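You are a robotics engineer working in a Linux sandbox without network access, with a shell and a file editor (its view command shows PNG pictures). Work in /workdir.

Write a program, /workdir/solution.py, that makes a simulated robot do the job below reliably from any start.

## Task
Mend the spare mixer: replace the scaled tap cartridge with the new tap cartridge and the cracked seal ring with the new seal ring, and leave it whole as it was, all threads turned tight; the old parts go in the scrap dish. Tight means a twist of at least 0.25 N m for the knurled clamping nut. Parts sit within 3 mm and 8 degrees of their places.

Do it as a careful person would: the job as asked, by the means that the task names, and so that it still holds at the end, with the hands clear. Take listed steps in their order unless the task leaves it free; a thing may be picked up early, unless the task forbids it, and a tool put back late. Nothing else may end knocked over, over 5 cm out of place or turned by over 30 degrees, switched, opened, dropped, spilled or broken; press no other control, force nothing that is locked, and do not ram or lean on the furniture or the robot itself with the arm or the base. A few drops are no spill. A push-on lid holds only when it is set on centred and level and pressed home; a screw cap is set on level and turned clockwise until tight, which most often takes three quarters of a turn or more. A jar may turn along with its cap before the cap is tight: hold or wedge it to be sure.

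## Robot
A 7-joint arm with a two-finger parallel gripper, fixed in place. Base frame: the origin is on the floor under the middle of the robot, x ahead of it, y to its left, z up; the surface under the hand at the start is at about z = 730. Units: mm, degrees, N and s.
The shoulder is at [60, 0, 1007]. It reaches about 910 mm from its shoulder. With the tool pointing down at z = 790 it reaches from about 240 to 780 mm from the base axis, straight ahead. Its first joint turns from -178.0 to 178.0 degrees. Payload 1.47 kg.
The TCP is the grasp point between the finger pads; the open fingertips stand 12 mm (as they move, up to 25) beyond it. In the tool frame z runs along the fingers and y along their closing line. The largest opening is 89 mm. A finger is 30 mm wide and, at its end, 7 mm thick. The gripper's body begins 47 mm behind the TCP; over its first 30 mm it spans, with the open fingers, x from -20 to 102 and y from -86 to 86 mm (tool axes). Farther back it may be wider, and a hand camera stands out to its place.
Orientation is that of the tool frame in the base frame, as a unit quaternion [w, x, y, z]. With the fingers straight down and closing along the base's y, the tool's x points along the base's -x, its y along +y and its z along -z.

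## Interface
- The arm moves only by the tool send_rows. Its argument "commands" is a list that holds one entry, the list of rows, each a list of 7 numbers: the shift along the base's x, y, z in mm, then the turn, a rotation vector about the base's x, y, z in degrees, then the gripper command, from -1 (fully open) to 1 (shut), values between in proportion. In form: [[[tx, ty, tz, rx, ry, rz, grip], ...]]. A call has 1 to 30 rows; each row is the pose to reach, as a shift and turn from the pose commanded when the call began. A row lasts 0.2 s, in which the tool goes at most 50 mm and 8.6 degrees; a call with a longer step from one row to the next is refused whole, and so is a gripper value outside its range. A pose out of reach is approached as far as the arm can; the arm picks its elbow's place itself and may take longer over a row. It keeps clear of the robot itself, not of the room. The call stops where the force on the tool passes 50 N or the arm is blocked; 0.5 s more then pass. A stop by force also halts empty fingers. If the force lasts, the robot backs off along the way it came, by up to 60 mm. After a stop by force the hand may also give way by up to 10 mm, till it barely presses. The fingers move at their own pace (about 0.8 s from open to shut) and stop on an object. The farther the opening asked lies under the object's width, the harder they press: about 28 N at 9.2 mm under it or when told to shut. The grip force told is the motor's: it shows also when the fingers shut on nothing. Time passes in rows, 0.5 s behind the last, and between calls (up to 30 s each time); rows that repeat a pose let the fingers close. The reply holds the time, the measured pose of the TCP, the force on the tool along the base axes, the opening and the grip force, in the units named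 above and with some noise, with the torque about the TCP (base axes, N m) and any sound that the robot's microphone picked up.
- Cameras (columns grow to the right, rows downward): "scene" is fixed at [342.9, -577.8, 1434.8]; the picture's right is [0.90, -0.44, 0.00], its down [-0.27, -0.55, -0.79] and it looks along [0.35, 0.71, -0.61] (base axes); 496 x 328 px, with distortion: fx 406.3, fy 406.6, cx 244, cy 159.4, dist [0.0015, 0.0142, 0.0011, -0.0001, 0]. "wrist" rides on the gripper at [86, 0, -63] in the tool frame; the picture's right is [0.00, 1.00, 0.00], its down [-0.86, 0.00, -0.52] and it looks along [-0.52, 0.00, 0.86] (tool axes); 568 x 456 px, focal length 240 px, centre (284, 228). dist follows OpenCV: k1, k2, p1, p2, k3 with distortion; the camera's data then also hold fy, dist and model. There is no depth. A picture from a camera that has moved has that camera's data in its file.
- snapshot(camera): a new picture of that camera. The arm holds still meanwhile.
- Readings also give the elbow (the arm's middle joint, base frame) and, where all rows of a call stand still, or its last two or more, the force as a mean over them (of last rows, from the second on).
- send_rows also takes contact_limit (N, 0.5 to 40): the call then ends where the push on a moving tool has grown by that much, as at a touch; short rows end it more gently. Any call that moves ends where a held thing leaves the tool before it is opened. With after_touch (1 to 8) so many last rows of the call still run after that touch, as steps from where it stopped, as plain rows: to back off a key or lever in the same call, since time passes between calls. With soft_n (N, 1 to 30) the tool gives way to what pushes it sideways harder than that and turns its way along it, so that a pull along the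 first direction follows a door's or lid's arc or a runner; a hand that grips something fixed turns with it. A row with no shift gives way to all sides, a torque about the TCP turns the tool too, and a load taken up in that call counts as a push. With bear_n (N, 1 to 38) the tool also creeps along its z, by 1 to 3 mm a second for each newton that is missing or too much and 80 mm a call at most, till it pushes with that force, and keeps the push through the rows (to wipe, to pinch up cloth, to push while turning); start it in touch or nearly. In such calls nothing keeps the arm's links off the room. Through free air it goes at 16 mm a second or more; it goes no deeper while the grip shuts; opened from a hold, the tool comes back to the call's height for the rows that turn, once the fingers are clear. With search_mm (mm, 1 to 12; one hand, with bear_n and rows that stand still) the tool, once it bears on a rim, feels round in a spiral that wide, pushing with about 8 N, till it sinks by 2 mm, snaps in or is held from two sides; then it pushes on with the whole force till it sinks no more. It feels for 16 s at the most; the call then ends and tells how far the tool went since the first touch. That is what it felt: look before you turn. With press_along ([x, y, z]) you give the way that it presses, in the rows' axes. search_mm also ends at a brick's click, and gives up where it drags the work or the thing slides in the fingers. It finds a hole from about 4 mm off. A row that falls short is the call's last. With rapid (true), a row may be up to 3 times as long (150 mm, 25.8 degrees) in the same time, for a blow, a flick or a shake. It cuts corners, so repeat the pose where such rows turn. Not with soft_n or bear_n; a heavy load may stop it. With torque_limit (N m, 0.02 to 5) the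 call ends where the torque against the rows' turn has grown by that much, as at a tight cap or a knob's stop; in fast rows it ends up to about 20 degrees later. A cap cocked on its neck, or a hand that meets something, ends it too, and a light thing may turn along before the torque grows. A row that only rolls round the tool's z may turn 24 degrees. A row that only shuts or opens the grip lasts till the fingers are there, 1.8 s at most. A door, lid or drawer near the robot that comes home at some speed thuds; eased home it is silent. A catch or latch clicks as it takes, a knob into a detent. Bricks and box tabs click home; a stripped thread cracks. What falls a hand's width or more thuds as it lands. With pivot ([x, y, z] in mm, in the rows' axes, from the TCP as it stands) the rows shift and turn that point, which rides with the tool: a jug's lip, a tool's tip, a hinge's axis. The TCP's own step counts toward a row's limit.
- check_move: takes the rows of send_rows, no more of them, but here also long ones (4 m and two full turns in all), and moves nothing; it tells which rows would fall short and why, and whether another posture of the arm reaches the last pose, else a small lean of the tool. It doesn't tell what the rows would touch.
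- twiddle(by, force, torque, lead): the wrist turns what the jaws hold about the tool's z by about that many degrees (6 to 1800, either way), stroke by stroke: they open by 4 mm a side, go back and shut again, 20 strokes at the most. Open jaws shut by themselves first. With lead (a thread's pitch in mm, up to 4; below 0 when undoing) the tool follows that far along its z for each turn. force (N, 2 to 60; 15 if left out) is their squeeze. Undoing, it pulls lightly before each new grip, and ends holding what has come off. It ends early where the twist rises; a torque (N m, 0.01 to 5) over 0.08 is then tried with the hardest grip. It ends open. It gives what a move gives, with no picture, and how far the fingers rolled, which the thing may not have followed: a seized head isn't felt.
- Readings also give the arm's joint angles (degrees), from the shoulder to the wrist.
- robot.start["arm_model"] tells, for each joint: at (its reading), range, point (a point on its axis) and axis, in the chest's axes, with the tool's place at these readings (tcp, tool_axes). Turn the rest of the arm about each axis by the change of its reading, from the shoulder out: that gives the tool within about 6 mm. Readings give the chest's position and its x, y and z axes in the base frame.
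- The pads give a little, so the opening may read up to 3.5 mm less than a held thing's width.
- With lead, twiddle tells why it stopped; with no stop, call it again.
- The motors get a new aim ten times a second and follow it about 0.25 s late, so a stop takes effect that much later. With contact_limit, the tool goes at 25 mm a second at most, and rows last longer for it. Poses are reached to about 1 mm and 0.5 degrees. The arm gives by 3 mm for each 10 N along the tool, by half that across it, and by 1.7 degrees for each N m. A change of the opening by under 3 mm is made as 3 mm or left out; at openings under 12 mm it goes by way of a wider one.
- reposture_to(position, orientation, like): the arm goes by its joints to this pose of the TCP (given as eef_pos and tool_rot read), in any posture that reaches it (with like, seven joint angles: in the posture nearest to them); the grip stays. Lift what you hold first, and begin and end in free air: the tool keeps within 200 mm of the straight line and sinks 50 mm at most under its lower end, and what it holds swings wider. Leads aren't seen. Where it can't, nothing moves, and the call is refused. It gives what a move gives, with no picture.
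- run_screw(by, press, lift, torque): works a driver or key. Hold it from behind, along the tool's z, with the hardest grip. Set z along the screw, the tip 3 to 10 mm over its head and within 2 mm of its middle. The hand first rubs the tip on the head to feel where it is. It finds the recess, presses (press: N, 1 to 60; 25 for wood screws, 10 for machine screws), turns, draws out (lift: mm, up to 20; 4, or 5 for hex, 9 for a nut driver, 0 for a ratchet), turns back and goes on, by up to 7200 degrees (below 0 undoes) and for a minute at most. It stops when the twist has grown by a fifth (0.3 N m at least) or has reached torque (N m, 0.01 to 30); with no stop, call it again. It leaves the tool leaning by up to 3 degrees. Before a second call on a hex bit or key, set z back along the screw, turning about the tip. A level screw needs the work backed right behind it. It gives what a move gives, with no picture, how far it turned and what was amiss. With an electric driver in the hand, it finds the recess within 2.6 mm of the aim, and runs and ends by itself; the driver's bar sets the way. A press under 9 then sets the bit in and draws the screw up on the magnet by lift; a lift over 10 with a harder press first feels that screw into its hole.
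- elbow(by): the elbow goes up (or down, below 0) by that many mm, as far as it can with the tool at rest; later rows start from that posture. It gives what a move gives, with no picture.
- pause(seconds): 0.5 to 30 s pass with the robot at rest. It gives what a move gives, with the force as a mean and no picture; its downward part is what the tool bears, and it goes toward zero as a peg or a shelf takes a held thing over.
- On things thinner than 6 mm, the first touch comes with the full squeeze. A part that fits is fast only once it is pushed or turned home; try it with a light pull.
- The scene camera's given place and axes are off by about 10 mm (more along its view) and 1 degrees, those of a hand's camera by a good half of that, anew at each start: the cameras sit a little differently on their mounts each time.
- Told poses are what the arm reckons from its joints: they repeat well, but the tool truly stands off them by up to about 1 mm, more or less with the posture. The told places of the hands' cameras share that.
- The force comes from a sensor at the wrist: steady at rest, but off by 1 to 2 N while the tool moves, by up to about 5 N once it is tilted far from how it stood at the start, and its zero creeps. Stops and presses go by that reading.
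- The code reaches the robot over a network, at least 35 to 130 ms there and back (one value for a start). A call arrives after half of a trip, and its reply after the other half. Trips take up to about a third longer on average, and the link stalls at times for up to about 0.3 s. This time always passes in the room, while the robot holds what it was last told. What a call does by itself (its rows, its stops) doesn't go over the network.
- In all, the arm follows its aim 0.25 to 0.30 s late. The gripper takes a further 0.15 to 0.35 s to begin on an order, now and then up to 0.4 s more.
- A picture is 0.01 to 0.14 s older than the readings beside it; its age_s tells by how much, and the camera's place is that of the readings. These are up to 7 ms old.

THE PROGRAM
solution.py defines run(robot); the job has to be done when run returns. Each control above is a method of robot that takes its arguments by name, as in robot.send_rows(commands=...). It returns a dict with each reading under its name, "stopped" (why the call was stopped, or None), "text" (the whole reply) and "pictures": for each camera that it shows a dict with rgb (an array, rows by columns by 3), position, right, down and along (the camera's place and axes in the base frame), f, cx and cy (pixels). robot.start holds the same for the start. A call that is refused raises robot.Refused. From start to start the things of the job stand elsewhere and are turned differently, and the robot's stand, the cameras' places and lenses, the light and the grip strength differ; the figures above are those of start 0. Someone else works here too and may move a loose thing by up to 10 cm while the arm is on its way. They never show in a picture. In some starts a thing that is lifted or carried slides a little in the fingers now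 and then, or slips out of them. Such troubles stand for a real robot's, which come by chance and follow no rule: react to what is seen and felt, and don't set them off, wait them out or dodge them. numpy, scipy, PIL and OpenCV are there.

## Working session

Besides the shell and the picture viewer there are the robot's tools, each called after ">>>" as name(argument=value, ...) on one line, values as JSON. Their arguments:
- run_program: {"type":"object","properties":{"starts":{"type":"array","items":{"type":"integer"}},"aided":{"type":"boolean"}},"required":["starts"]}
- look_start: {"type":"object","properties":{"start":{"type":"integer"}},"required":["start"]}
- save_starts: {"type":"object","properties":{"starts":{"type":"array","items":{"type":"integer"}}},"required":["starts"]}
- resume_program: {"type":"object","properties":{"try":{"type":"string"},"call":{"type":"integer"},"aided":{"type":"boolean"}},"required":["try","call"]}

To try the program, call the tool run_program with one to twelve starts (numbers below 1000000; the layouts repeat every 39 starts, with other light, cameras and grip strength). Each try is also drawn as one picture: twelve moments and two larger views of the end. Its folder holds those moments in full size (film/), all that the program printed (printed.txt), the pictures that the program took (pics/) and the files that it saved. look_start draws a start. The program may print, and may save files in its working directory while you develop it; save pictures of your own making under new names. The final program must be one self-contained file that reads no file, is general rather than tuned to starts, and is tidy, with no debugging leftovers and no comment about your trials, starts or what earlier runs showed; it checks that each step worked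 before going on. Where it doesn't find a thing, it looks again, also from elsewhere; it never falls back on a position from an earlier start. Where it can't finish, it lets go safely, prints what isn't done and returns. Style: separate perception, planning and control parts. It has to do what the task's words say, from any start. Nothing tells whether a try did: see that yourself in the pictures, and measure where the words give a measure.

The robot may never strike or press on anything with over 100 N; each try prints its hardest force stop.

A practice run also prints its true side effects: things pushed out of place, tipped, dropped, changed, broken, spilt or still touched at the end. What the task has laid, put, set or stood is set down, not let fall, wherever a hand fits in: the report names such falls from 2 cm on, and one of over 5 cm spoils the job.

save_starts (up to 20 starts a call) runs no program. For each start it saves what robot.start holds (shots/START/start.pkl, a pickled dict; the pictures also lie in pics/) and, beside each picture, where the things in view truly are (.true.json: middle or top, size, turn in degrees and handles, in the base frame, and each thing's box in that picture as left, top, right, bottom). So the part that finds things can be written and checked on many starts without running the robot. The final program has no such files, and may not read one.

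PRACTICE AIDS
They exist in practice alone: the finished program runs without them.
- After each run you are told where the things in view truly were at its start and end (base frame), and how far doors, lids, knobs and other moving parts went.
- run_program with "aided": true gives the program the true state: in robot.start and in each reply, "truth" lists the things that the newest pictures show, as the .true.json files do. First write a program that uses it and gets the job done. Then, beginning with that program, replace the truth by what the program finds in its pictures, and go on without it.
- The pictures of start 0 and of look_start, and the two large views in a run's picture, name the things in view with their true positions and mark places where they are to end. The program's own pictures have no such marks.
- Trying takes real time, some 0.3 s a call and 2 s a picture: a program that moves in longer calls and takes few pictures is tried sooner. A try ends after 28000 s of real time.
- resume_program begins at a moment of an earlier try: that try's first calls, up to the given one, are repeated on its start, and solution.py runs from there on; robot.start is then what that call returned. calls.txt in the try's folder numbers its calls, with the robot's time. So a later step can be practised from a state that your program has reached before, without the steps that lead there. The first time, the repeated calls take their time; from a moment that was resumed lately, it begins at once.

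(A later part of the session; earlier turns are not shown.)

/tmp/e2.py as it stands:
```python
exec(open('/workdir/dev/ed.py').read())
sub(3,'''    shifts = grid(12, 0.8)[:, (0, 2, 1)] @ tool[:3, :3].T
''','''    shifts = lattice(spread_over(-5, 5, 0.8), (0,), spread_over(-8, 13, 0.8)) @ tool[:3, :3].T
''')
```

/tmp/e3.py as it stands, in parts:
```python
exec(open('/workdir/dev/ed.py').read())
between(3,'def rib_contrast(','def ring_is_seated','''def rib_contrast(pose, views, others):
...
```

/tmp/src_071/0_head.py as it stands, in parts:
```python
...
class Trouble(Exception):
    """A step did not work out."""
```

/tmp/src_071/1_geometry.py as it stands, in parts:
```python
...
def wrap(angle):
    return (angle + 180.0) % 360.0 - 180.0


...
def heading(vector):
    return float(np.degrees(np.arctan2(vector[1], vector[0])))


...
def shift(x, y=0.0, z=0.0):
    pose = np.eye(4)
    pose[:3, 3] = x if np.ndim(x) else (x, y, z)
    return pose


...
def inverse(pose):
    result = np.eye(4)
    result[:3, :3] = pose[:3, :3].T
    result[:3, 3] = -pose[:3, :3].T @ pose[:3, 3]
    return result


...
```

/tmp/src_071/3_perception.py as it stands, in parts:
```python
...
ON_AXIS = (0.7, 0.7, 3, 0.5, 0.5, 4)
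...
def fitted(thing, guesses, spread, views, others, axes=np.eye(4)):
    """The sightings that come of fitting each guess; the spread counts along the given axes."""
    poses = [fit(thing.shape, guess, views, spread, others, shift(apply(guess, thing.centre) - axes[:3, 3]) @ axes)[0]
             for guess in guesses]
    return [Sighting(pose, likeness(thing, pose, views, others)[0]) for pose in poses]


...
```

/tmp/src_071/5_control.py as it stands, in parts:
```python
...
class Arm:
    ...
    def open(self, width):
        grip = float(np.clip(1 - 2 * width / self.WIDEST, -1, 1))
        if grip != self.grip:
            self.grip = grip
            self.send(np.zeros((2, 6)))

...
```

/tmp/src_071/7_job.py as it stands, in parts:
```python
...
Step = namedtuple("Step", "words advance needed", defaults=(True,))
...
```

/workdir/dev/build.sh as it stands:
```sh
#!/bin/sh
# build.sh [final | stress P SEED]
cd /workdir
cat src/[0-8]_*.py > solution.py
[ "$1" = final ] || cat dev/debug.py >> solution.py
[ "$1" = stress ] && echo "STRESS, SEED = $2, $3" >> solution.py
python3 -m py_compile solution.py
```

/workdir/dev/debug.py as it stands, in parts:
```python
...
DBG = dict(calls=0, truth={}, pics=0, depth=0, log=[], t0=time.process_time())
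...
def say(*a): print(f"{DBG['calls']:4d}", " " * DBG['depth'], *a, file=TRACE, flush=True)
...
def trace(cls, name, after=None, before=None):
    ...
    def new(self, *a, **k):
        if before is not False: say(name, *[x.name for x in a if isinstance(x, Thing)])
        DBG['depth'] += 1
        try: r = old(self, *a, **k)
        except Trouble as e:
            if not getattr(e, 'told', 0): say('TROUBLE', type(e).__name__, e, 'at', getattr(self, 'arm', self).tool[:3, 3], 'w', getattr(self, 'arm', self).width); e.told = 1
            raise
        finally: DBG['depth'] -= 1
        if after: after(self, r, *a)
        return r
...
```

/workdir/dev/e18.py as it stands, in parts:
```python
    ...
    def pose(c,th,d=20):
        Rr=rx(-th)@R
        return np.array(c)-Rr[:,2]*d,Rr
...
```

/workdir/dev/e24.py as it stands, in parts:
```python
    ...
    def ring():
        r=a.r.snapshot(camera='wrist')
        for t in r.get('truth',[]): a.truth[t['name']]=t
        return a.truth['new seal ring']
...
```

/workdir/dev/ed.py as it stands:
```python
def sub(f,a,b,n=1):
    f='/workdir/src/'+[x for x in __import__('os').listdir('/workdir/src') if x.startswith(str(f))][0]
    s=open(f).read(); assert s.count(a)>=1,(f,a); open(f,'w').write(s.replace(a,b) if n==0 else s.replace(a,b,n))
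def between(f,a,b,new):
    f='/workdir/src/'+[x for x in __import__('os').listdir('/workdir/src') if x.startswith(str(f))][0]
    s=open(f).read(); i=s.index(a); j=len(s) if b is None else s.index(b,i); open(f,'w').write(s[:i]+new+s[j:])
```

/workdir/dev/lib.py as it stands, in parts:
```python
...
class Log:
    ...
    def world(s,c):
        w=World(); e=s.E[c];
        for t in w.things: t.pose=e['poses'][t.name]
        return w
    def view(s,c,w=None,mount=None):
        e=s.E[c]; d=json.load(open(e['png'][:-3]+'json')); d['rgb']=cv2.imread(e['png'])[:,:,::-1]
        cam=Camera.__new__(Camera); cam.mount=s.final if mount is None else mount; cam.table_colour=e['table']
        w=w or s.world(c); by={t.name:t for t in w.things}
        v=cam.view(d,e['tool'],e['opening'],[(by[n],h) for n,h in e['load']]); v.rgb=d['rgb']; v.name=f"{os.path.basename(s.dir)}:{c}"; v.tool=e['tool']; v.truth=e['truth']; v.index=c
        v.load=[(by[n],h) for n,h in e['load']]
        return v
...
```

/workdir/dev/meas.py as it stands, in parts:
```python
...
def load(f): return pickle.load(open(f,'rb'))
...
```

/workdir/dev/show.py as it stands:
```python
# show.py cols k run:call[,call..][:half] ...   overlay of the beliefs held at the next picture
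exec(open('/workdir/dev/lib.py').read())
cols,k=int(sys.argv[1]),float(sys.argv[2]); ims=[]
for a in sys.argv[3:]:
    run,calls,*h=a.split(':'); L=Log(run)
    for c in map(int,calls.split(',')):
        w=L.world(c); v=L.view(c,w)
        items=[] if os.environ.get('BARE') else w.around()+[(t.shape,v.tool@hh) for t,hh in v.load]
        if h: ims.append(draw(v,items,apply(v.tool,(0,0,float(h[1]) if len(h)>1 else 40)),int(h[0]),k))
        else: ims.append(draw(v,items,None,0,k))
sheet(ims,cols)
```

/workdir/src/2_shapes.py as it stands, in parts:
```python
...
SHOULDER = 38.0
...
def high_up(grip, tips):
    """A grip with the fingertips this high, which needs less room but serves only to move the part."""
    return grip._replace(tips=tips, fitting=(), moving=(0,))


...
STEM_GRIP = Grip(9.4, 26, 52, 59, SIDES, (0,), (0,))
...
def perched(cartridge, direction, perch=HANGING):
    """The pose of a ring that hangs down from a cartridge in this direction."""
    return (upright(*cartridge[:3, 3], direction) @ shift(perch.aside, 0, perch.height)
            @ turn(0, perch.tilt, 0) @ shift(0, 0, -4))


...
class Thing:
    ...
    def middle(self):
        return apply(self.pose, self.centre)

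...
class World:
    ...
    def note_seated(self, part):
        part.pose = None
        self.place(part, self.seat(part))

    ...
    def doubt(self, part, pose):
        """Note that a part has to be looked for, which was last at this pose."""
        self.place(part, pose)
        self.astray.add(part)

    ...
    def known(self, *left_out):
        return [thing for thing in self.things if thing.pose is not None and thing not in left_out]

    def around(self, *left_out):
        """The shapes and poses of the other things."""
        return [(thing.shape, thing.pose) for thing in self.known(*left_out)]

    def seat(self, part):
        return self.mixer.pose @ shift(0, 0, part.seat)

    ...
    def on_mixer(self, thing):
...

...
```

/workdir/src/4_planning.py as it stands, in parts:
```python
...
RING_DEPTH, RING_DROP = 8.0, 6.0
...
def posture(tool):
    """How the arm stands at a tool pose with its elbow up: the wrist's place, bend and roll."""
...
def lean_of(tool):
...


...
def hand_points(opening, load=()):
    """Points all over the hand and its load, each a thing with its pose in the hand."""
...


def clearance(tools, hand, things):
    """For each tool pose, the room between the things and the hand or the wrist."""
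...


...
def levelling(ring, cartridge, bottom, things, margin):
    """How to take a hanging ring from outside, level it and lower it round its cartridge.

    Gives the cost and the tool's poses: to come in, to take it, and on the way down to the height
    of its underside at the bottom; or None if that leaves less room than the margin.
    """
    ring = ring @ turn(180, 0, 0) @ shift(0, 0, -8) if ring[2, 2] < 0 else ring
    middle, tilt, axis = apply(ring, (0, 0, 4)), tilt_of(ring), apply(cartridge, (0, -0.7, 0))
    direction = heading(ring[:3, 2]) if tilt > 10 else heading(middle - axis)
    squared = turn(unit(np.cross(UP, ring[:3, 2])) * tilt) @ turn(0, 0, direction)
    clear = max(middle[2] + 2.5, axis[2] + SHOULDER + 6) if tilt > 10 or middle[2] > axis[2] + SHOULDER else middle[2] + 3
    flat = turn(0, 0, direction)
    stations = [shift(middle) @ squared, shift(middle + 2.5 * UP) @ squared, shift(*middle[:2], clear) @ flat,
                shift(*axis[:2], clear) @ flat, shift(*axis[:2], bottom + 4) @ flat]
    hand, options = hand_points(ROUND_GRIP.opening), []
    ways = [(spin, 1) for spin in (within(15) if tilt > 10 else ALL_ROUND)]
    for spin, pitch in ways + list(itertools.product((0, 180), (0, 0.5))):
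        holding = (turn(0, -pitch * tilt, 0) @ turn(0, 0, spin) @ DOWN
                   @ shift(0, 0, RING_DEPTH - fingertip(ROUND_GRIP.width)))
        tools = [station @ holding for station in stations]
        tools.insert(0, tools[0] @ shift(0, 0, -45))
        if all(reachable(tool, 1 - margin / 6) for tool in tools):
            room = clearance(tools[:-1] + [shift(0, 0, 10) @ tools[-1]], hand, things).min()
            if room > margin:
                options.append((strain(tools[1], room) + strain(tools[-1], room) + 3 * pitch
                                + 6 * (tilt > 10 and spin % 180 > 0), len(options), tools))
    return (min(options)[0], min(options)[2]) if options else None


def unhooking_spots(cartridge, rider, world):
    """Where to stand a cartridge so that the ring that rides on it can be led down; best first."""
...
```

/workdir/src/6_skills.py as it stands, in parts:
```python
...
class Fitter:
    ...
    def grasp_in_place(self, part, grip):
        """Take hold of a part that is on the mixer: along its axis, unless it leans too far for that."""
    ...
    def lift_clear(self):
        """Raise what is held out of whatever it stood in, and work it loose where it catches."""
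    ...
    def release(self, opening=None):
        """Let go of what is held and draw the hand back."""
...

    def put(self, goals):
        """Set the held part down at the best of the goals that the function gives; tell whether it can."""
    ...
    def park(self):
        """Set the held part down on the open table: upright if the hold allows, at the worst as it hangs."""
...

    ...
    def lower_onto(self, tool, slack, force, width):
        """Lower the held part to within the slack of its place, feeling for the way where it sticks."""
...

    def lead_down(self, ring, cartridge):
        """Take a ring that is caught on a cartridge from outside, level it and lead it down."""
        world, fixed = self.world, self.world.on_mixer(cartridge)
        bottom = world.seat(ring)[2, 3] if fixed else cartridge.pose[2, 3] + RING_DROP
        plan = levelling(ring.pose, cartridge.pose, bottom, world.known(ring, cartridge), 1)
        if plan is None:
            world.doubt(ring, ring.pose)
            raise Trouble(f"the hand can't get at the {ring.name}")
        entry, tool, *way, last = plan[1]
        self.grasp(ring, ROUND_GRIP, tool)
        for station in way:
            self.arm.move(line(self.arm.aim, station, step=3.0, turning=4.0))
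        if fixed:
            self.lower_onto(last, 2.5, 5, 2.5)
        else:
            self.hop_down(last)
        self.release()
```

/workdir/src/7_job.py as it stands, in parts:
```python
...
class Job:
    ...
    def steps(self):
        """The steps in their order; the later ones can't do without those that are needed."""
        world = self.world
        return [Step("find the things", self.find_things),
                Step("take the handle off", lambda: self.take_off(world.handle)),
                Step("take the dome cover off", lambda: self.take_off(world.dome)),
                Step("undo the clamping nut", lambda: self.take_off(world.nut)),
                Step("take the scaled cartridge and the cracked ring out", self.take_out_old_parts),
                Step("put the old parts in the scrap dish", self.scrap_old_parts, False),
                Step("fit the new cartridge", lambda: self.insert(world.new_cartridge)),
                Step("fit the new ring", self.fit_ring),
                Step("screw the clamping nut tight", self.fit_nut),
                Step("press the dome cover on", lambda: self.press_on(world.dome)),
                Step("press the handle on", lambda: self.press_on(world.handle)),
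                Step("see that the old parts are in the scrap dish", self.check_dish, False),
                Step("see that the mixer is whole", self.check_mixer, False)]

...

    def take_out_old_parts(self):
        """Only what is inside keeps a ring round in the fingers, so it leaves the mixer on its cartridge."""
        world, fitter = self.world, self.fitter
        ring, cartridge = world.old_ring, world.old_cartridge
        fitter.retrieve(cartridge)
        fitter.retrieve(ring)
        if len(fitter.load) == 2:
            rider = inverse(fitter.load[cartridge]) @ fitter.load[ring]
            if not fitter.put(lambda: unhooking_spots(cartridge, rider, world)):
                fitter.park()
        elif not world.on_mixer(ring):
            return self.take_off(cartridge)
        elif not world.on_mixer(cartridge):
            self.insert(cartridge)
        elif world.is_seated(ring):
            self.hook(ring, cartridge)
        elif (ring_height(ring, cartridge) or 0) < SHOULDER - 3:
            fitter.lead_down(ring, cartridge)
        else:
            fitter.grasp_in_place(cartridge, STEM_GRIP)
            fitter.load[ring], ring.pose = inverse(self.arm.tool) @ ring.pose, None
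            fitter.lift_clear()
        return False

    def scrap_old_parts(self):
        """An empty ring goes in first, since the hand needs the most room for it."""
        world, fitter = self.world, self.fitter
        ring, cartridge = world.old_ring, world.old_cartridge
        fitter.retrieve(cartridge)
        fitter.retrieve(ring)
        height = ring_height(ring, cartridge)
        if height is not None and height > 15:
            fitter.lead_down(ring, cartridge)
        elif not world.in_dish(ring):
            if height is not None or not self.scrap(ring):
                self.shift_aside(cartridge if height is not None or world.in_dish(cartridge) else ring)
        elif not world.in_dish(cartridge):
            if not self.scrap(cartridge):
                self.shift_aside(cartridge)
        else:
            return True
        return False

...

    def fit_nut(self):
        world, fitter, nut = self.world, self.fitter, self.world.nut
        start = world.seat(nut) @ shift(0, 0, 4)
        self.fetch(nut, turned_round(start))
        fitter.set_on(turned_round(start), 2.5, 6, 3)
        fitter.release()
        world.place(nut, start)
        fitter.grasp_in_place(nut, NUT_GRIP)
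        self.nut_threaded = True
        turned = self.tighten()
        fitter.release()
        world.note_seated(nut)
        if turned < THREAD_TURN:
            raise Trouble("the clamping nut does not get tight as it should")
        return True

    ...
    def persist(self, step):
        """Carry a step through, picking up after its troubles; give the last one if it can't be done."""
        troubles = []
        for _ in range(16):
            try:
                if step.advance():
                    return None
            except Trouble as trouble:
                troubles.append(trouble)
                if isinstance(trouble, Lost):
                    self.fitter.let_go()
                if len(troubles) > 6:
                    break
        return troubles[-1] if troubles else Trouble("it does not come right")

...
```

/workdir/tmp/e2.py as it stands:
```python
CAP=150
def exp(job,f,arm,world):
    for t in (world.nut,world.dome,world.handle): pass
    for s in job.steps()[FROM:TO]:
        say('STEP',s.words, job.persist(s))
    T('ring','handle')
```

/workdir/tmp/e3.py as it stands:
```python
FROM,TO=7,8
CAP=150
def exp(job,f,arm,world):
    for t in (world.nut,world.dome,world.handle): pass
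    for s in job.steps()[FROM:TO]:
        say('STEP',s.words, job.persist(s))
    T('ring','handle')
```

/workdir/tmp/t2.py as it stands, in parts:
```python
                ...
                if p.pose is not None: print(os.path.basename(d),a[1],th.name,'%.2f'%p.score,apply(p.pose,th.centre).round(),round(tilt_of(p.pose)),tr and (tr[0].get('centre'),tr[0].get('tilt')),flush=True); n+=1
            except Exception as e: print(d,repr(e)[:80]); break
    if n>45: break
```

```bash
cd /workdir; t(){ awk -v a=$2 -v b=$3 '$1>=a && $1<=b' runs/$1/trace.txt | sed -E 's/ +/ /g; s/out of reach, approached as far as the arm can/OOR/' | cut -c1-165; echo; }; t 080_start129 98 119; t 080_start138 262 290; t 080_start127 222 250 | grep -v "take \|transfer None"
```

```text
 100 held w 8.8 [614.9 58.8 898.1] lean 0 j7 7/6
 101 * send_rows {'contact_limit': 8} [615.8 58.8 900.3] F [ 0.2 -0.1 -1.2] w 8.8 j 3 4 7 stopped in row 3: touch
 103 take_out_old_parts
 103 put
 105 hold kept 0.36 [ 638.2 -166.4 844.5] yaw -159 tilt 0 | err [ 0.2 0.6 -0.5] truth yaw -159 tilt 1
 105 locate scrap dish [105] 0.46 [ 633.8 -156. 743.7] yaw -68 tilt 0 | err [0.8 0. 0. ] truth yaw -68 tilt 0 0.2s
 108 * send_rows {'contact_limit': 3} [ 638.7 -167. 810.4] F [ 0.3 -0.4 0.3] w 9.2 j -7 -11 48 stopped in row 14: touch
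 111 locate scaled cartridge [111] 0.51 [ 638.7 -166.7 768. ] yaw -162 tilt 0 | err [0.7 0.3 0. ] truth yaw -159 tilt 0 0.3s
 111 take_out_old_parts
 111 found_on_cartridge cracked ring scaled cartridge
 115 locate scaled cartridge [113, 115] 0.43 [ 638.3 -166.5 768. ] yaw -156 tilt 0 | err [0.3 0.5 0. ] truth yaw -159 tilt 0 0.5s
 115 ring on cracked ring [113, 115] 0.43 dir -70 exp -60 z 27 [ 639.8 -169.6 764.5] yaw -70 tilt 33 | err [0.8 0.4 0.5] truth yaw -160 tilt 33
 115 take_off scaled cartridge
 115 scrap_old_parts
 115 lead_down cracked ring scaled cartridge
 115 TROUBLE Trouble the hand can't get at the cracked ring at [ 639.3 -167.3 849.1] w 26.0
 115 scrap_old_parts
 115 found_on_cartridge cracked ring scaled cartridge
 118 locate scaled cartridge [116, 118] 0.42 [ 638.5 -166.4 768. ] yaw -156 tilt 0 | err [ 0.5 0.6 -0. ] truth yaw -159 tilt 0 0.6s
 118 ring on cracked ring [116, 118] 0.42 dir -70 exp -66 z 26 [ 639.9 -169.5 763.5] yaw -70 tilt 33 | err [ 0.9 0.5 -0.5] truth yaw -160 tilt 33
 118 lead_down cracked ring scaled cartridge
 118 TROUBLE Trouble the hand can't get at the cracked ring at [ 639.1 -167.4 848.8] w 26.0
 118 scrap_old_parts
 118 found_on_cartridge cracked ring scaled cartridge

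 262 press_on handle
 262 take handle
 262 transfer w 44 lean 0 roll 3 0.0s
 265 locate handle [265] 0.59 [481.7 13.6 743. ] yaw -149 tilt 0 | err [ 0.7 -0.4 0. ] truth yaw -150 tilt 0 0.2s
 265 grasp handle
 268 held w 43.5 [515.4 33.5 755.9] lean 0 j7 5/3
 269 set_on
 271 hold SLID [ 0.1 -0.5 0.8] 0.36 [665.6 67.8 915.2] yaw -88 tilt 4 | err [-1.4 0.8 -0.8] truth yaw -87 tilt 3
 272 lower_onto
 273 * send_rows {'contact_limit': 4.0} [666.5 109.4 913.1] F [-0.6 -0.2 -1.6] w 43.1 j 4 10 -43 stopped in row 16: touch
 274 * send_rows {'bear_n': 5, 'search_mm': 3, 'press_along': [0, 0, -1]} [665.9 110.2 903.6] F [ 2.3 -3.3 -1.3] w 43.1 j 4 10 -44 the tool went since the first touc
 275 * send_rows {'contact_limit': 4.0} [666. 110.2 903.3] F [ 0.1 -0.6 0.1] w 43.1 j 4 10 -44 stopped in row 3: touch
 275 lowered True [-0.5 0.7 0.7]
 276 * send_rows {'contact_limit': 28} [667.1 111.5 894.3] F [-8.9 -1.4 23.3] w 43.1 j 4 10 -44 heard: snap
 279 check_dish
 283 locate scrap dish [281, 283] 0.55 [ 565.5 -169.3 743.7] yaw 61 tilt 0 | err [-0.5 -0.3 0. ] truth yaw -119 tilt 0 0.3s
 283 locate scaled cartridge [281, 283] 0.51 [ 558.5 -181.3 768. ] yaw -148 tilt 0 | err [-0.5 -0.3 -0. ] truth yaw -149 tilt 0 0.5s
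 283 locate cracked ring [281, 283] 0.51 [ 559.2 -181.8 737. ] yaw 107 tilt 0 | err [ 0.2 0.2 -1. ] truth yaw -150 tilt 0 0.1s
 283 scrap_old_parts
 283 check_mixer
 287 cpu 56 s, mem 215 MB

 222 ring seated True [('new', array([715., 108., 836.]), 0)]
 222 fit_nut
 222 transfer w 47 lean 0 roll -3 0.1s
 225 locate clamping nut [225] 0.56 [515.1 232.8 741.5] yaw -93 tilt 0 | err [ 0.1 -0.2 -0.5] truth yaw 127 tilt 0 0.1s
 225 grasp clamping nut
 230 TROUBLE Trouble the fingers did not get hold of the clamping nut at [514.8 232.5 786.8] w 64.0
 230 fit_nut
 232 locate clamping nut [232] -0.00/0.54/0.24/0.33 [556.5 271. 741.5] yaw -0 tilt 0 | err [ 0.5 -0. -0.5] truth yaw 127 tilt 0 0.4s
 238 confirmed True 0.57/0.17/0.33/0.57 [556.3 271. 741.5] yaw -90 tilt 0 | err [ 0.3 0. -0.5] truth yaw 127 tilt 0
 238 transfer w 47 lean 0 roll 28 0.1s
 240 locate clamping nut [240] 0.52 [556.1 271.1 741.5] yaw -90 tilt 0 | err [ 0.1 0.1 -0.5] truth yaw 127 tilt 0 0.1s
 240 grasp clamping nut
 243 held w 47.3 [556.5 270.9 758. ] lean 0 j7 35/28
 244 set_on
 246 hold kept 0.46 [714.4 107.9 917.3] yaw -75 tilt 0 | err [ 0.4 -0.1 -0.7] truth yaw 142 tilt 0
 246 lower_onto
 248 * send_rows {'contact_limit': 4.0} [715.4 108. 873.1] F [-1. 0.5 0. ] w 47.3 j 3 10 -2 stopped in row 12: touch
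 248 lowered True [0.3 0.1 0.1]
 250 grasp clamping nut
```

```bash
cd /workdir; cat > tmp/yaws.py <<'EOF'
exec(open('/workdir/dev/lib.py').read())
for r in sys.argv[1:]:
  for d in sorted(glob.glob(f'/workdir/runs/{r}_*')):
    L=Log(os.path.basename(d)); ks=sorted(L.E); h0=next(L.E[k]['truth']['tap handle'] for k in ks if 'tap handle' in L.E[k]['truth'])
    h1=next(L.E[k]['truth']['tap handle'] for k in ks[::-1] if 'tap handle' in L.E[k]['truth'])
    cs=[int(wrap(t['yaw']-h0['yaw'])) for k in ks for t in [L.E[k]['truth'].get('new tap cartridge')] if t and abs(t['centre'][2]-856)<2]
    cs=[c for i,c in enumerate(cs) if i==0 or c!=cs[i-1]]
    print(os.path.basename(d),cs,'handle',int(wrap(h1['yaw']-h0['yaw'])),np.array(h1['centre'])-h0['centre'])
EOF
python3 tmp/yaws.py 065 070 080
```

```text
065_start100 [0, -2, -1] handle 0 [0. 0. 0.]
065_start101 [0, -1] handle 1 [1. 0. 0.]
065_start102 [-1, 0, -1] handle 0 [0. 0. 0.]
065_start103 [3, 2, 1] handle -1 [-1.  1.  0.]
065_start104 [1] handle 2 [1. 0. 0.]
065_start86 [1, 0] handle 0 [0. 0. 0.]
065_start88 [0, -1, -2] handle 1 [1. 0. 0.]
065_start95 [0, -1] handle -1 [-1.  0.  0.]
065_start96 [0, 1, 0] handle 0 [0. 0. 0.]
065_start97 [1, -2] handle 0 [0. 0. 0.]
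065_start98 [1, 0] handle 1 [0. 0. 0.]
065_start99 [-1] handle 2 [1. 1. 0.]
070_start105 [-2, -1] handle 2 [1. 0. 0.]
070_start106 [0] handle 0 [0. 0. 0.]
070_start107 [0, 1] handle -2 [-1.  0.  0.]
070_start108 [-1, -2, -1] handle -1 [-1.  0.  0.]
070_start109 [0] handle 0 [0. 0. 0.]
070_start110 [-1, 0, 1] handle 1 [0. 0. 0.]
070_start111 [0, 1] handle 1 [1. 0. 0.]
070_start112 [0] handle 0 [0. 0. 0.]
070_start113 [1, 2, 1] handle 0 [0. 0. 0.]
070_start114 [1, 0, 1] handle -1 [-1.  0.  0.]
080_start127 [0, -1, 0] handle 1 [1. 0. 0.]
080_start128 [-1] handle 2 [2. 1. 0.]
080_start129 [0, -1] handle 2 [1. 0. 0.]
080_start130 [0, -1] handle 1 [1. 0. 0.]
080_start131 [0, -1, 0] handle 2 [1. 0. 0.]
080_start132 [1, 0] handle 2 [1. 0. 0.]
080_start133 [0] handle 1 [1. 0. 0.]
080_start134 [0] handle 0 [0. 0. 0.]
080_start135 [0, 1] handle 1 [1. 0. 0.]
080_start136 [0, 1] handle 0 [0. 0. 0.]
080_start137 [0, -1, 0] handle 1 [1. 0. 0.]
080_start138 [-1, 3] handle 4 [3. 1. 0.]
```

```bash
cd /workdir; python3 - <<'EOF'
exec(open('/workdir/dev/lib.py').read())
L=Log('080_start138')
print([(k,L.E[k]['truth']['new tap cartridge']['yaw']) for k in sorted(L.E) if k>150 and 'new tap cartridge' in L.E[k]['truth']])
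print([(k,L.E[k]['truth']['tap handle']['yaw'],L.E[k]['truth']['tap handle']['tilt']) for k in sorted(L.E) if k>260 and 'tap handle' in L.E[k]['truth']])
for c in (285,287):
    w=L.world(c); 
w=L.world(287); views=[L.view(c,w) for c in (285,287)]
s=fitted(w.handle,[w.seat(w.handle)],ON_AXIS,views,w.around(w.handle))[0]; print(s.score,heading(s.pose[:3,0]),heading(w.mixer.pose[:3,0]))
EOF
grep -hE "hold SLID" runs/0[6-8]*/trace.txt | grep -E " 9[01][0-9]\.[0-9]\] yaw" | sed -E 's/ +/ /g' | cut -c1-140 | tail -25
```

```text
[(153, -91.0), (160, -91.0), (167, -91.0), (169, -91.0), (171, -91.0), (173, -91.0), (175, -91.0), (181, -91.0), (187, -91.0), (189, -91.0), (203, -87.0), (205, -87.0), (208, -87.0), (214, -87.0), (250, -87.0), (256, -87.0), (265, -87.0), (271, -87.0), (281, -87.0), (283, -87.0), (285, -87.0), (287, -87.0)]
[(265, -150.0, 0), (271, -87.0, 3), (281, -86.0, 0), (283, -86.0, 0), (285, -86.0, 0), (287, -86.0, 0)]
0.4227288815101062 -88.111167177652 -89.94032822804489
 183 hold SLID [ 0.1 -0.1 -3. ] 0.44 [715.1 50.3 912.5] yaw 178 tilt 9 | err [1.1 0.3 1.5] truth yaw 154 tilt 7
 195 hold SLID [ 2.5 -0. -3.5] 0.37 [622.3 -88.6 912.7] yaw -89 tilt 4 | err [0.3 1.4 1.7] truth yaw -12 tilt 5
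 270 hold SLID [ 0.1 0. 11.5] 0.29 [615.4 -92.3 915.1] yaw -89 tilt 1 | err [ 1.4 -0.3 1.1] truth yaw -96 tilt 0
 171 hold SLID [ 0.7 -0.3 -2.5] 0.48 [665. 52.8 912.5] yaw 178 tilt 8 | err [-0. 0.8 0.5] truth yaw -158 tilt 6
 199 hold SLID [-0.9 0.1 3.5] 0.47 [663.9 158. 913.4] yaw -105 tilt 1 | err [-0.1 0. -0.6] truth yaw 15 tilt 0
 271 hold SLID [ 0.1 -0.5 0.8] 0.36 [665.6 67.8 915.2] yaw -88 tilt 4 | err [-1.4 0.8 -0.8] truth yaw -87 tilt 3
```

```bash
cd /workdir; cat > tmp/t.py <<'EOF'
exec(open('/workdir/dev/lib.py').read())
L=Log('080_start129'); w=L.world(118); ring,c=w.old_ring,w.old_cartridge
w2=L.world(116); print(ring.pose is None, [ (t.name,t.middle) for t in w.known()])
w0=L.world(105); v=L.view(105); print([(t.name,(v.tool@h)[:3,3],heading((v.tool@h)[:3,2])) for t,h in v.load])
for d in range(-100,-30,5):
    r=perched(c.pose,d); out=[]
    for m in (6,1,-3):
        p=levelling(r,c.pose,c.pose[2,3]+RING_DROP,w.known(ring,c),m)
        out.append(p and (round(p[0]),round(lean_of(p[1][1])),[ (round(posture(t).stretch),round(posture(t).bend),round(posture(t).roll)) for t in p[1][::5]], [ (t.name,round(clearance(p[1][:-1]+[shift(0,0,10)@p[1][-1]],hand_points(62),[t]).min())) for t in (w.mixer,w.dish,w.card)]))
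    print(d,out[0] and out[0][0],out[1] and out[1][0],out[2])
EOF
python3 tmp/t.py; python3 dev/show.py 2 1.2 080_start129:113,115
```

```text
True [('mixer', array([615.41,   3.75, 789.  ])), ('card', array([862.84,  63.26, 862.39])), ('scrap dish', array([ 633.84, -155.98,  743.75])), ('handle', array([431.49, -34.98, 743.  ])), ('dome cover', array([464.8 , 208.57, 750.5 ])), ('clamping nut', array([639.88, 283.76, 741.5 ])), ('scaled cartridge', array([ 638.34, -166.48,  768.  ])), ('new cartridge', array([503.73,  97.65, 764.  ])), ('new ring', array([604.83, 167.41, 734.  ]))]
[('scaled cartridge', array([ 638.76, -167.33,  810.5 ]), 178.96632805370783), ('cracked ring', array([ 639.5 , -167.97,  838.85]), -69.15137967886693)]
-100 30 30 (30, 33, [(574, 72, 55), (526, 45, 84)], [('mixer', 11), ('scrap dish', 10), ('card', 25)])
-95 32 32 (32, 33, [(588, 76, 53), (526, 45, 79)], [('mixer', 11), ('scrap dish', 10), ('card', 25)])
-90 31 31 (31, 33, [(601, 80, 50), (526, 45, 74)], [('mixer', 11), ('scrap dish', 10), ('card', 25)])
-85 31 31 (31, 33, [(614, 85, 48), (526, 45, 69)], [('mixer', 11), ('scrap dish', 10), ('card', 25)])
-80 30 30 (30, 33, [(626, 90, 46), (526, 45, 64)], [('mixer', 11), ('scrap dish', 10), ('card', 25)])
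-75 None 27 (27, 33, [(638, 95, 44), (526, 45, 59)], [('mixer', 11), ('scrap dish', 11), ('card', 25)])
-70 None None None
-65 None None None
-60 None None None
-55 None None None
-50 None None None
-45 None None None
-40 None None None
-35 None None None
```

View /workdir/tmp/m.png

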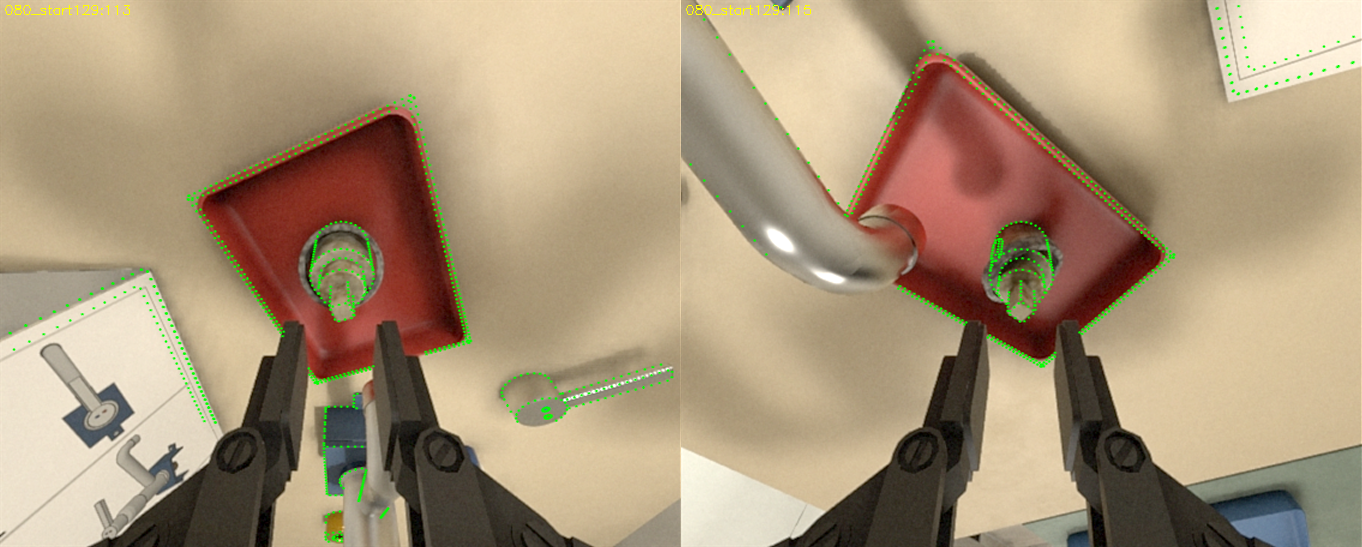

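```bash
cd /workdir; grep -hE "ring on cracked" runs/0[6-8]*/trace.txt | sed -E 's/.*\] (yaw -?[0-9]+ )(tilt [0-9]+).*truth yaw -?[0-9]+ (tilt [0-9]+).*/\2 \3/' | sort | uniq -c | sort -rn | head -12; grep "ring on cracked" runs/080_start129/trace.txt | head -1; python3 - <<'EOF'
exec(open('dev/ed.py').read())
sub(7,'''        if len(fitter.load) == 2:
            rider = inverse(fitter.load[cartridge]) @ fitter.load[ring]
            if not fitter.put(lambda: unhooking_spots(cartridge, rider, world)):
                fitter.park()
        elif not world.on_mixer(ring):''','''        if len(fitter.load) == 2:
            self.move_pair(ring, cartridge)
        elif not world.on_mixer(ring):''')
sub(7,'''            fitter.lead_down(ring, cartridge)
        else:
            fitter.grasp_in_place(cartridge, STEM_GRIP)
            fitter.load[ring], ring.pose = inverse(self.arm.tool) @ ring.pose, None
            fitter.lift_clear()
        return False
''','''            fitter.lead_down(ring, cartridge)
        else:
            self.move_pair(ring, cartridge)
        return False
''')
sub(7,'''    def take_out_old_parts(self):''','''    def move_pair(self, ring, cartridge):
        """Bring a cartridge, with the ring that rides on it, to where the hand can lead the ring down."""
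        world, fitter = self.world, self.fitter
        if not fitter.load:
            fitter.grasp_in_place(cartridge, STEM_GRIP if world.on_mixer(cartridge) else high_up(STEM_GRIP, 55))
            fitter.load[ring], ring.pose = inverse(self.arm.tool) @ ring.pose, None
            fitter.lift_clear()
        rider = inverse(fitter.load[cartridge]) @ fitter.load[ring]
        if not fitter.put(lambda: unhooking_spots(cartridge, rider, world)):
            fitter.park()

    def take_out_old_parts(self):''')
sub(7,'''        if height is not None and height > 15:
            fitter.lead_down(ring, cartridge)
''','''        if len(fitter.load) == 2:
            self.move_pair(ring, cartridge)
        elif height is not None and height > 15:
            if fitter.way_down(ring, cartridge):
                fitter.lead_down(ring, cartridge)
            else:
                self.move_pair(ring, cartridge)
''')
between(6,'''    def lead_down(''','''        entry, tool, *way, last''','''    def way_down(self, ring, cartridge):
        """The plan for leading a ring down the cartridge that it is caught on, if there is one."""
        world = self.world
        bottom = world.seat(ring)[2, 3] if world.on_mixer(cartridge) else cartridge.pose[2, 3] + RING_DROP
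        return levelling(ring.pose, cartridge.pose, bottom, world.known(ring, cartridge), 1)

    def lead_down(self, ring, cartridge):
        """Take a ring that is caught on a cartridge from outside, level it and lead it down."""
        plan = self.way_down(ring, cartridge)
        if plan is None:
            self.world.doubt(ring, ring.pose)
            raise Trouble(f"the hand can't get at the {ring.name}")
''')
sub(6,"entry, tool, *way, last = plan[1]","_, tool, *way, last = plan[1]")
sub(6,'''        if fixed:
            self.lower_onto(last''','''        if self.world.on_mixer(cartridge):
            self.lower_onto(last''')
sub(7,'''                Step("screw the clamping nut tight"''','''                Step("square the new cartridge up", self.square_up, False),
                Step("screw the clamping nut tight"''')
sub(7,'''    def fit_nut(self):''','''    def square_up(self):
        """The cartridge's rib has play in its slot; a pinch on the square stem turns it to the middle."""
        cartridge = self.world.new_cartridge
        try:
            self.fitter.grasp_in_place(cartridge, STEM_GRIP)
            self.fitter.release()
        finally:
            self.world.note_seated(cartridge)
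        return True

    def fit_nut(self):''')
EOF
(echo "FROM,TO=5,6"; cat tmp/e2.py | sed 's/    for t in (world.nut.*/    world.doubt(world.old_ring,perched(world.old_cartridge.pose,-70))/') > tmp/e3.py; python3 dev/exp.py 080_start129 115 tmp/e3.py
```

```text
     54 tilt 0 tilt 0
     30 tilt 33 tilt 33
     25 tilt 33 tilt 31
     21 tilt 33 tilt 35
     19 tilt 33 tilt 30
      8 tilt 33 tilt 32
      5 tilt 33 tilt 34
      4 tilt 33 tilt 36
      1 tilt 33 tilt 28
      1 tilt 33 tilt 27
      1 tilt 24 tilt 28
      1 tilt 24 tilt 26
  96    ring on cracked ring [94, 96] 0.44 dir 0 exp 1 z 28 [617.7  59.3 854. ] yaw 0 tilt 24 | err [-0.3  1.3 -0. ] truth yaw -91 tilt 26
```

>>> resume_program(try="080_start129", call=115, aided=true)

```text
start 129: the program ran to its end; ended at 364 s after 36 calls; force stops 0; side effects: none; picture: runs/081_start129/film.png
truly, at the start (base frame, mm): new tap cartridge middle [503.0, 98.0, 764.0], turned -45.0 degrees; new seal ring middle [605.0, 167.0, 734.0], turned -57.0 degrees; dome cover middle [615.0, 58.0, 854.0], turned -90.0 degrees; tap handle middle [615.0, 19.0, 889.0], turned -90.0 degrees; scrap dish top [633.0, -156.0, 734.0], turned -68.0 degrees
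truly, at the end (base frame, mm): new tap cartridge middle [503.0, 98.0, 764.0], turned -45.0 degrees; new seal ring middle [605.0, 167.0, 734.0], turned -57.0 degrees; knurled clamping nut middle [640.0, 282.0, 742.0], turned 149.0 degrees; dome cover middle [465.0, 207.0, 750.0], turned -60.0 degrees; tap handle middle [431.0, -36.0, 743.0], turned -150.0 degrees; scaled tap cartridge middle [640.0, -169.0, 768.0], turned 172.0 degrees; cracked seal ring middle [640.0, -171.0, 738.0], turned 170.0 degrees; scrap dish top [633.0, -156.0, 734.0], turned -68.0 degrees; scrap dish middle [633.0, -156.0, 744.0], turned -68.0 degrees; tap leaflet middle [861.0, 62.0, 863.0], turned -88.0 degrees
```

```bash
cd /workdir; sed -E 's/ +/ /g' runs/081_start129/trace.txt | cut -c1-150 | head -40
```

```text
 1 scrap_old_parts
 1 found_on_cartridge cracked ring scaled cartridge
 4 locate scaled cartridge [2, 4] 0.43 [ 638.2 -166.3 768. ] yaw -155 tilt 0 | err [ 0.2 0.7 -0. ] truth yaw -159 tilt 0 0.5s
 4 ring on cracked ring [2, 4] 0.44 dir -70 exp -69 z 27 [ 639.6 -169.4 764.5] yaw -70 tilt 33 | err [0.6 0.6 0.5] truth yaw -160 tilt 33
 4 grasp scaled cartridge
 7 held w 8.8 [ 638.5 -167.2 813.5] lean 0 j7 44/49
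 8 put
 10 hold kept 0.37 [ 639.7 -169.3 843.8] yaw 172 tilt 0 | err [ 0.7 0.7 -0.2] truth yaw 172 tilt 0
 10 locate scrap dish [10] 0.54 [ 634.1 -154.9 743.7] yaw -68 tilt 0 | err [1.1 1.1 0. ] truth yaw -68 tilt 0 0.2s
 13 * send_rows {'contact_limit': 3} [ 639.5 -169.8 813.4] F [ 0.2 -0.2 0.1] w 8.8 j -3 -17 73 stopped in row 13: touch
 16 locate scaled cartridge [16] 0.54 [ 639.9 -169. 768. ] yaw 173 tilt 0 | err [ 0.9 1. -0. ] truth yaw 172 tilt 0 0.3s
 16 scrap_old_parts
 16 found_on_cartridge cracked ring scaled cartridge
 20 locate scaled cartridge [18, 20] 0.43 [ 640. -168.8 768. ] yaw 174 tilt 0 | err [ 1. 1.2 -0. ] truth yaw 172 tilt 0 0.5s
 20 ring on cracked ring [18, 20] 0.46 dir -100 exp -98 z 27 [ 639.9 -172.3 764.5] yaw -100 tilt 33 | err [0.9 0.7 0.5] truth yaw 172 tilt 34
 20 lead_down cracked ring scaled cartridge
 20 grasp cracked ring
 25 held w 47.2 [ 638.3 -180.6 777.5] lean 33 j7 52/54
 28 hop_down
 29 * send_rows {'contact_limit': 2.5} [ 640.3 -169.8 757.2] F [ 0. -0.3 0.3] w 47.2 j -1 -18 74 stopped in row 25: touch
 31 scrap_old_parts
 31 found_on_cartridge cracked ring scaled cartridge
 35 locate scaled cartridge [33, 35] 0.51 [ 640.5 -168.7 768. ] yaw 175 tilt 0 | err [ 0.5 0.3 -0. ] truth yaw 172 tilt 0 0.5s
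 35 ring on cracked ring [33, 35] 0.53 dir 0 exp -72 z 0 [ 640.8 -169.7 738. ] yaw -100 tilt 0 | err [ 0.8 1.3 -0. ] truth yaw 170 tilt 0
 35 STEP put the old parts in the scrap dish None
 36 tcp [ 639.3 -170.4 869.4] w 62.0 F [-0.1 0. -0.2] [('new', [605.0, 167.0, 734.0], -57.0, 0), ('tap', [431.0, -36.0, 743.0], -150.0, 0), ('cracked'
 36 cpu 13 s, mem 136 MB
```

```bash
cd /workdir; dev/build.sh final; awk 'length>120{print FILENAME": "FNR": "length}' src/*.py; python3 -m pyflakes solution.py 2>&1 | head; python3 - <<'EOF'
import ast,re,collections
s=open('/workdir/solution.py').read(); t=ast.parse(s)
names=collections.Counter(re.findall(r'[A-Za-z_]\w*',s))
for n in ast.walk(t):
    if isinstance(n,(ast.FunctionDef,ast.ClassDef)) and names[n.name]<2 and not n.name.startswith('__'): print('unused def',n.name)
    if isinstance(n,ast.Name) and isinstance(n.ctx,ast.Store) and names[n.id]<2: print('unused name',n.id)
    if isinstance(n,ast.Attribute) and isinstance(n.ctx,ast.Store) and names[n.attr]<2: print('unused attr',n.attr)
    if isinstance(n,ast.FunctionDef):
        loads={x.id for x in ast.walk(n) if isinstance(x,ast.Name) and isinstance(x.ctx,ast.Load)}
        for x in ast.walk(n):
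            if isinstance(x,ast.Name) and isinstance(x.ctx,ast.Store) and x.id not in loads and x.id!='_': print('unused local',n.name,x.id)
        for a in n.args.args:
            if a.arg not in loads and a.arg!='self': print('unused arg',n.name,a.arg)
print([ (n.name) for n in ast.walk(t) if isinstance(n,ast.FunctionDef) and n.end_lineno-n.lineno>27])
EOF
sed -n '470,540p' src/3_perception.py; grep -n "#" solution.py | grep -v "# ====\|# -----"
```

```text
src/4_planning.py: 430: 122
python3.13: No module named pyflakes
unused arg edges eye
['fit', '__init__', 'survey']
def rib_contrast(pose, views, others):
    """How plainly a blue cartridge's pale rib shows where this pose has it; None if that side is not seen."""
    rib, contrasts = heading(-pose[:3, 1]), []
    points = np.array([pose[:3, 3] + radius * level(rib + aside) + UP * z
                       for aside, radius in ((-20, 17.3), (0, 19.0), (20, 17.3)) for z in (29, 32, 35, 37)])
    for view in views:
        if (abs(wrap(rib - heading(view.eye - pose[:3, 3]))) < 55 and view.shows(points).all()
                and not hidden_by([*view.hand, *others], points, view.eye).any()):
            one, middle, other = read_at(view.blueness, view.project(points)).reshape(3, -1).mean(axis=1)
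            contrasts.append(min(one, other) - middle)
    return max(contrasts, default=None)


def keyed_pose(cartridge, views, others):
    """A standing cartridge's pose with its rib where it shows, or else out of sight; and how plainly it shows."""
    def merit(pose):
        contrast = rib_contrast(pose, views, others)
        return (0.25 if contrast is None else contrast) + 2 * likeness(cartridge, pose, views, others)[0]
    guess = max((cartridge.pose @ turn(0, 0, side + more) for side in SIDES for more in range(-16, 17, 4)), key=merit)
    return Sighting(fit(cartridge.shape, guess, views, ON_TABLE, others, guess)[0],
                    rib_contrast(guess, views, others) or 0.0)


def ring_is_seated(mixer, views):
    """Whether the top of the mixer's brass neck shows all round, and something else right under it."""
    bare, covered = [], []
    for view in views:
        towards = heading(view.eye - mixer.pose[:3, 3])
        upper, lower = (view.project(np.array([[mixer.pose[:3, 3] + 20 * level(towards + aside) + UP * z
                                                for z in heights] for aside in range(-45, 46, 15)]))
                        for heights in ((113.5, 115, 116.5), (104, 105.5, 107)))
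        darker = ramp(read_at(view.light, upper).mean(axis=1) - read_at(view.light, lower).mean(axis=1), 0.25, 0.6)
        bare.append(read_at(view.paint("brass"), upper).mean())
        covered.append(np.maximum(darker, 1 - read_at(view.paint("brass"), lower).mean(axis=1)).mean())
    return min(bare) > 0.8 and min(covered) > 0.6


def evenness(ring, pose, views, others, shifts):
    """How nearly a ring would be of one colour at this pose, for each of the shifts: 1 at best."""
    skin = apply(pose, circles((22, 0), (23.6, 2), (23.6, 6), (22, 8), (20.4, 2), (20.4, 6)))
    spreads = []
    for view in views:
        points = skin[view.shows(skin) & ~hidden_by([(ring.shape, pose), *view.hand, *others], skin, view.eye)]
        if len(points):
            pixels = view.project_shifted(points, shifts)
            colours = np.stack([read_at(part, pixels) for part in (view.light, view.blueness, view.redness)], -1)
            offsets = (colours - np.median(colours, axis=1, keepdims=True)) * (1, 2, 2)
            spreads.append(np.linalg.norm(offsets, axis=2).clip(0, 0.7).mean(axis=1))
    return np.exp(-2 * np.mean(spreads, axis=0)) if spreads else 0.0


def ring_on(cartridge, ring, perches, expected, views, others):
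    """The best sighting of a ring on one of its perches; it may be expected to hang in some direction."""
    aside = (-1.5, -0.5, 0.5, 1.5)
    shifts, best = lattice(aside, aside, (-2, -1, 0, 1, 2)), (-np.inf, None)
    for perch in perches:
        for direction in range(0, 360, 10) if perch.aside else (0,):
            pose = perched(cartridge, direction, perch)
            scores = likeness(ring, pose, views, others, shifts)
            merits = scores * evenness(ring, pose, views, others, shifts) * perch.odds
            if expected is not None and perch.tilt:
                merits *= 0.9 + 0.1 * np.cos(np.radians(direction - expected))
            if merits.max() > best[0]:
                best = merits.max(), Sighting(shift(shifts[merits.argmax()]) @ pose, scores[merits.argmax()])
    return best[1]
23:# Geometry
267:# The things: a part's frame lies in the middle of its underside, x towards the spout
373:# How the fingers take a part: the opening in the hold and on the way in, the height over its
374:# underside of upright fingertips and of a slanting pinch, the hand's turns about its axis, the
375:# slants in which it can be fitted and those in which it can be moved at all, how far beside its
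376:# axis the hand is, how near the fingers come to the floor, how steep their closing line may get,
377:# and the frame in the part for which all this holds.
405:# An empty ring gives way, so it is taken by its wall.  A whole finger would wedge in its bore:
406:# the hand slants and dips only a corner in.
410:# How a ring can rest round a standing cartridge: its tilt, how far aside and how high its middle is,
411:# and how readily that is believed.  It is hooked on the shoulder or the rib, lies on the mixer's
412:# neck, or lies on the floor.
625:# Perception
1159:# Planning
1634:# Control
1763:# Skills
2245:# The job
```

```bash
cd /workdir; python3 - <<'EOF'
exec(open('dev/ed.py').read())
sub(4,'''    clear = max(middle[2] + 2.5, axis[2] + SHOULDER + 6) if tilt > 10 or middle[2] > axis[2] + SHOULDER else middle[2] + 3
''','''    shoulder = axis[2] + SHOULDER
    clear = max(middle[2] + 2.5, shoulder + 6) if tilt > 10 or middle[2] > shoulder else middle[2] + 3
''')
sub(7,'''            except Trouble as trouble:
                troubles.append(trouble)''','''            except Exception as trouble:
                troubles.append(trouble)''')
sub(7,'''"""Carry a step through, picking up after its troubles; give the last one if it can't be done."""''',
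'''"""Carry a step through, picking up after whatever goes wrong; give the last trouble if it can't be done."""''')
s=open('dev/debug.py').read()
if 'CRASHED' not in s:
    s=s.replace("""            raise
        finally: DBG['depth'] -= 1""","""            raise
        except Exception as e:
            if not getattr(e, 'told', 0): say('CRASHED', traceback.format_exc()[-900:]); e.told = 1
            raise
        finally: DBG['depth'] -= 1""")
    open('dev/debug.py','w').write(s)
EOF
sed -n '60,140p' dev/debug.py | grep -n "trace(Job\|for n in\|for name" | cut -c1-250; grep -l CRASH runs/0[6-8]*/printed.txt; dev/build.sh stress 0.1 21
```

```text
39:for n in ('take', 'put', 'found_on_cartridge', 'found_by_mixer', 'lead_down', 'review', 'set_on', 'let_go', 'hop_down', 'shove'): trace(Fitter, n)
42:trace(Job, 'tighten', lambda s, r: say(' turned', round(r)))
44:for n in ('go', 'find'): trace(Fitter, n, before=False)
45:for n in ('take_off', 'take_out_old_parts', 'scrap_old_parts', 'insert', 'fit_ring', 'fit_nut', 'press_on', 'check_dish', 'check_mixer', 'stand_back', 'shift_aside', 'scrap'): trace(Job, n)
```

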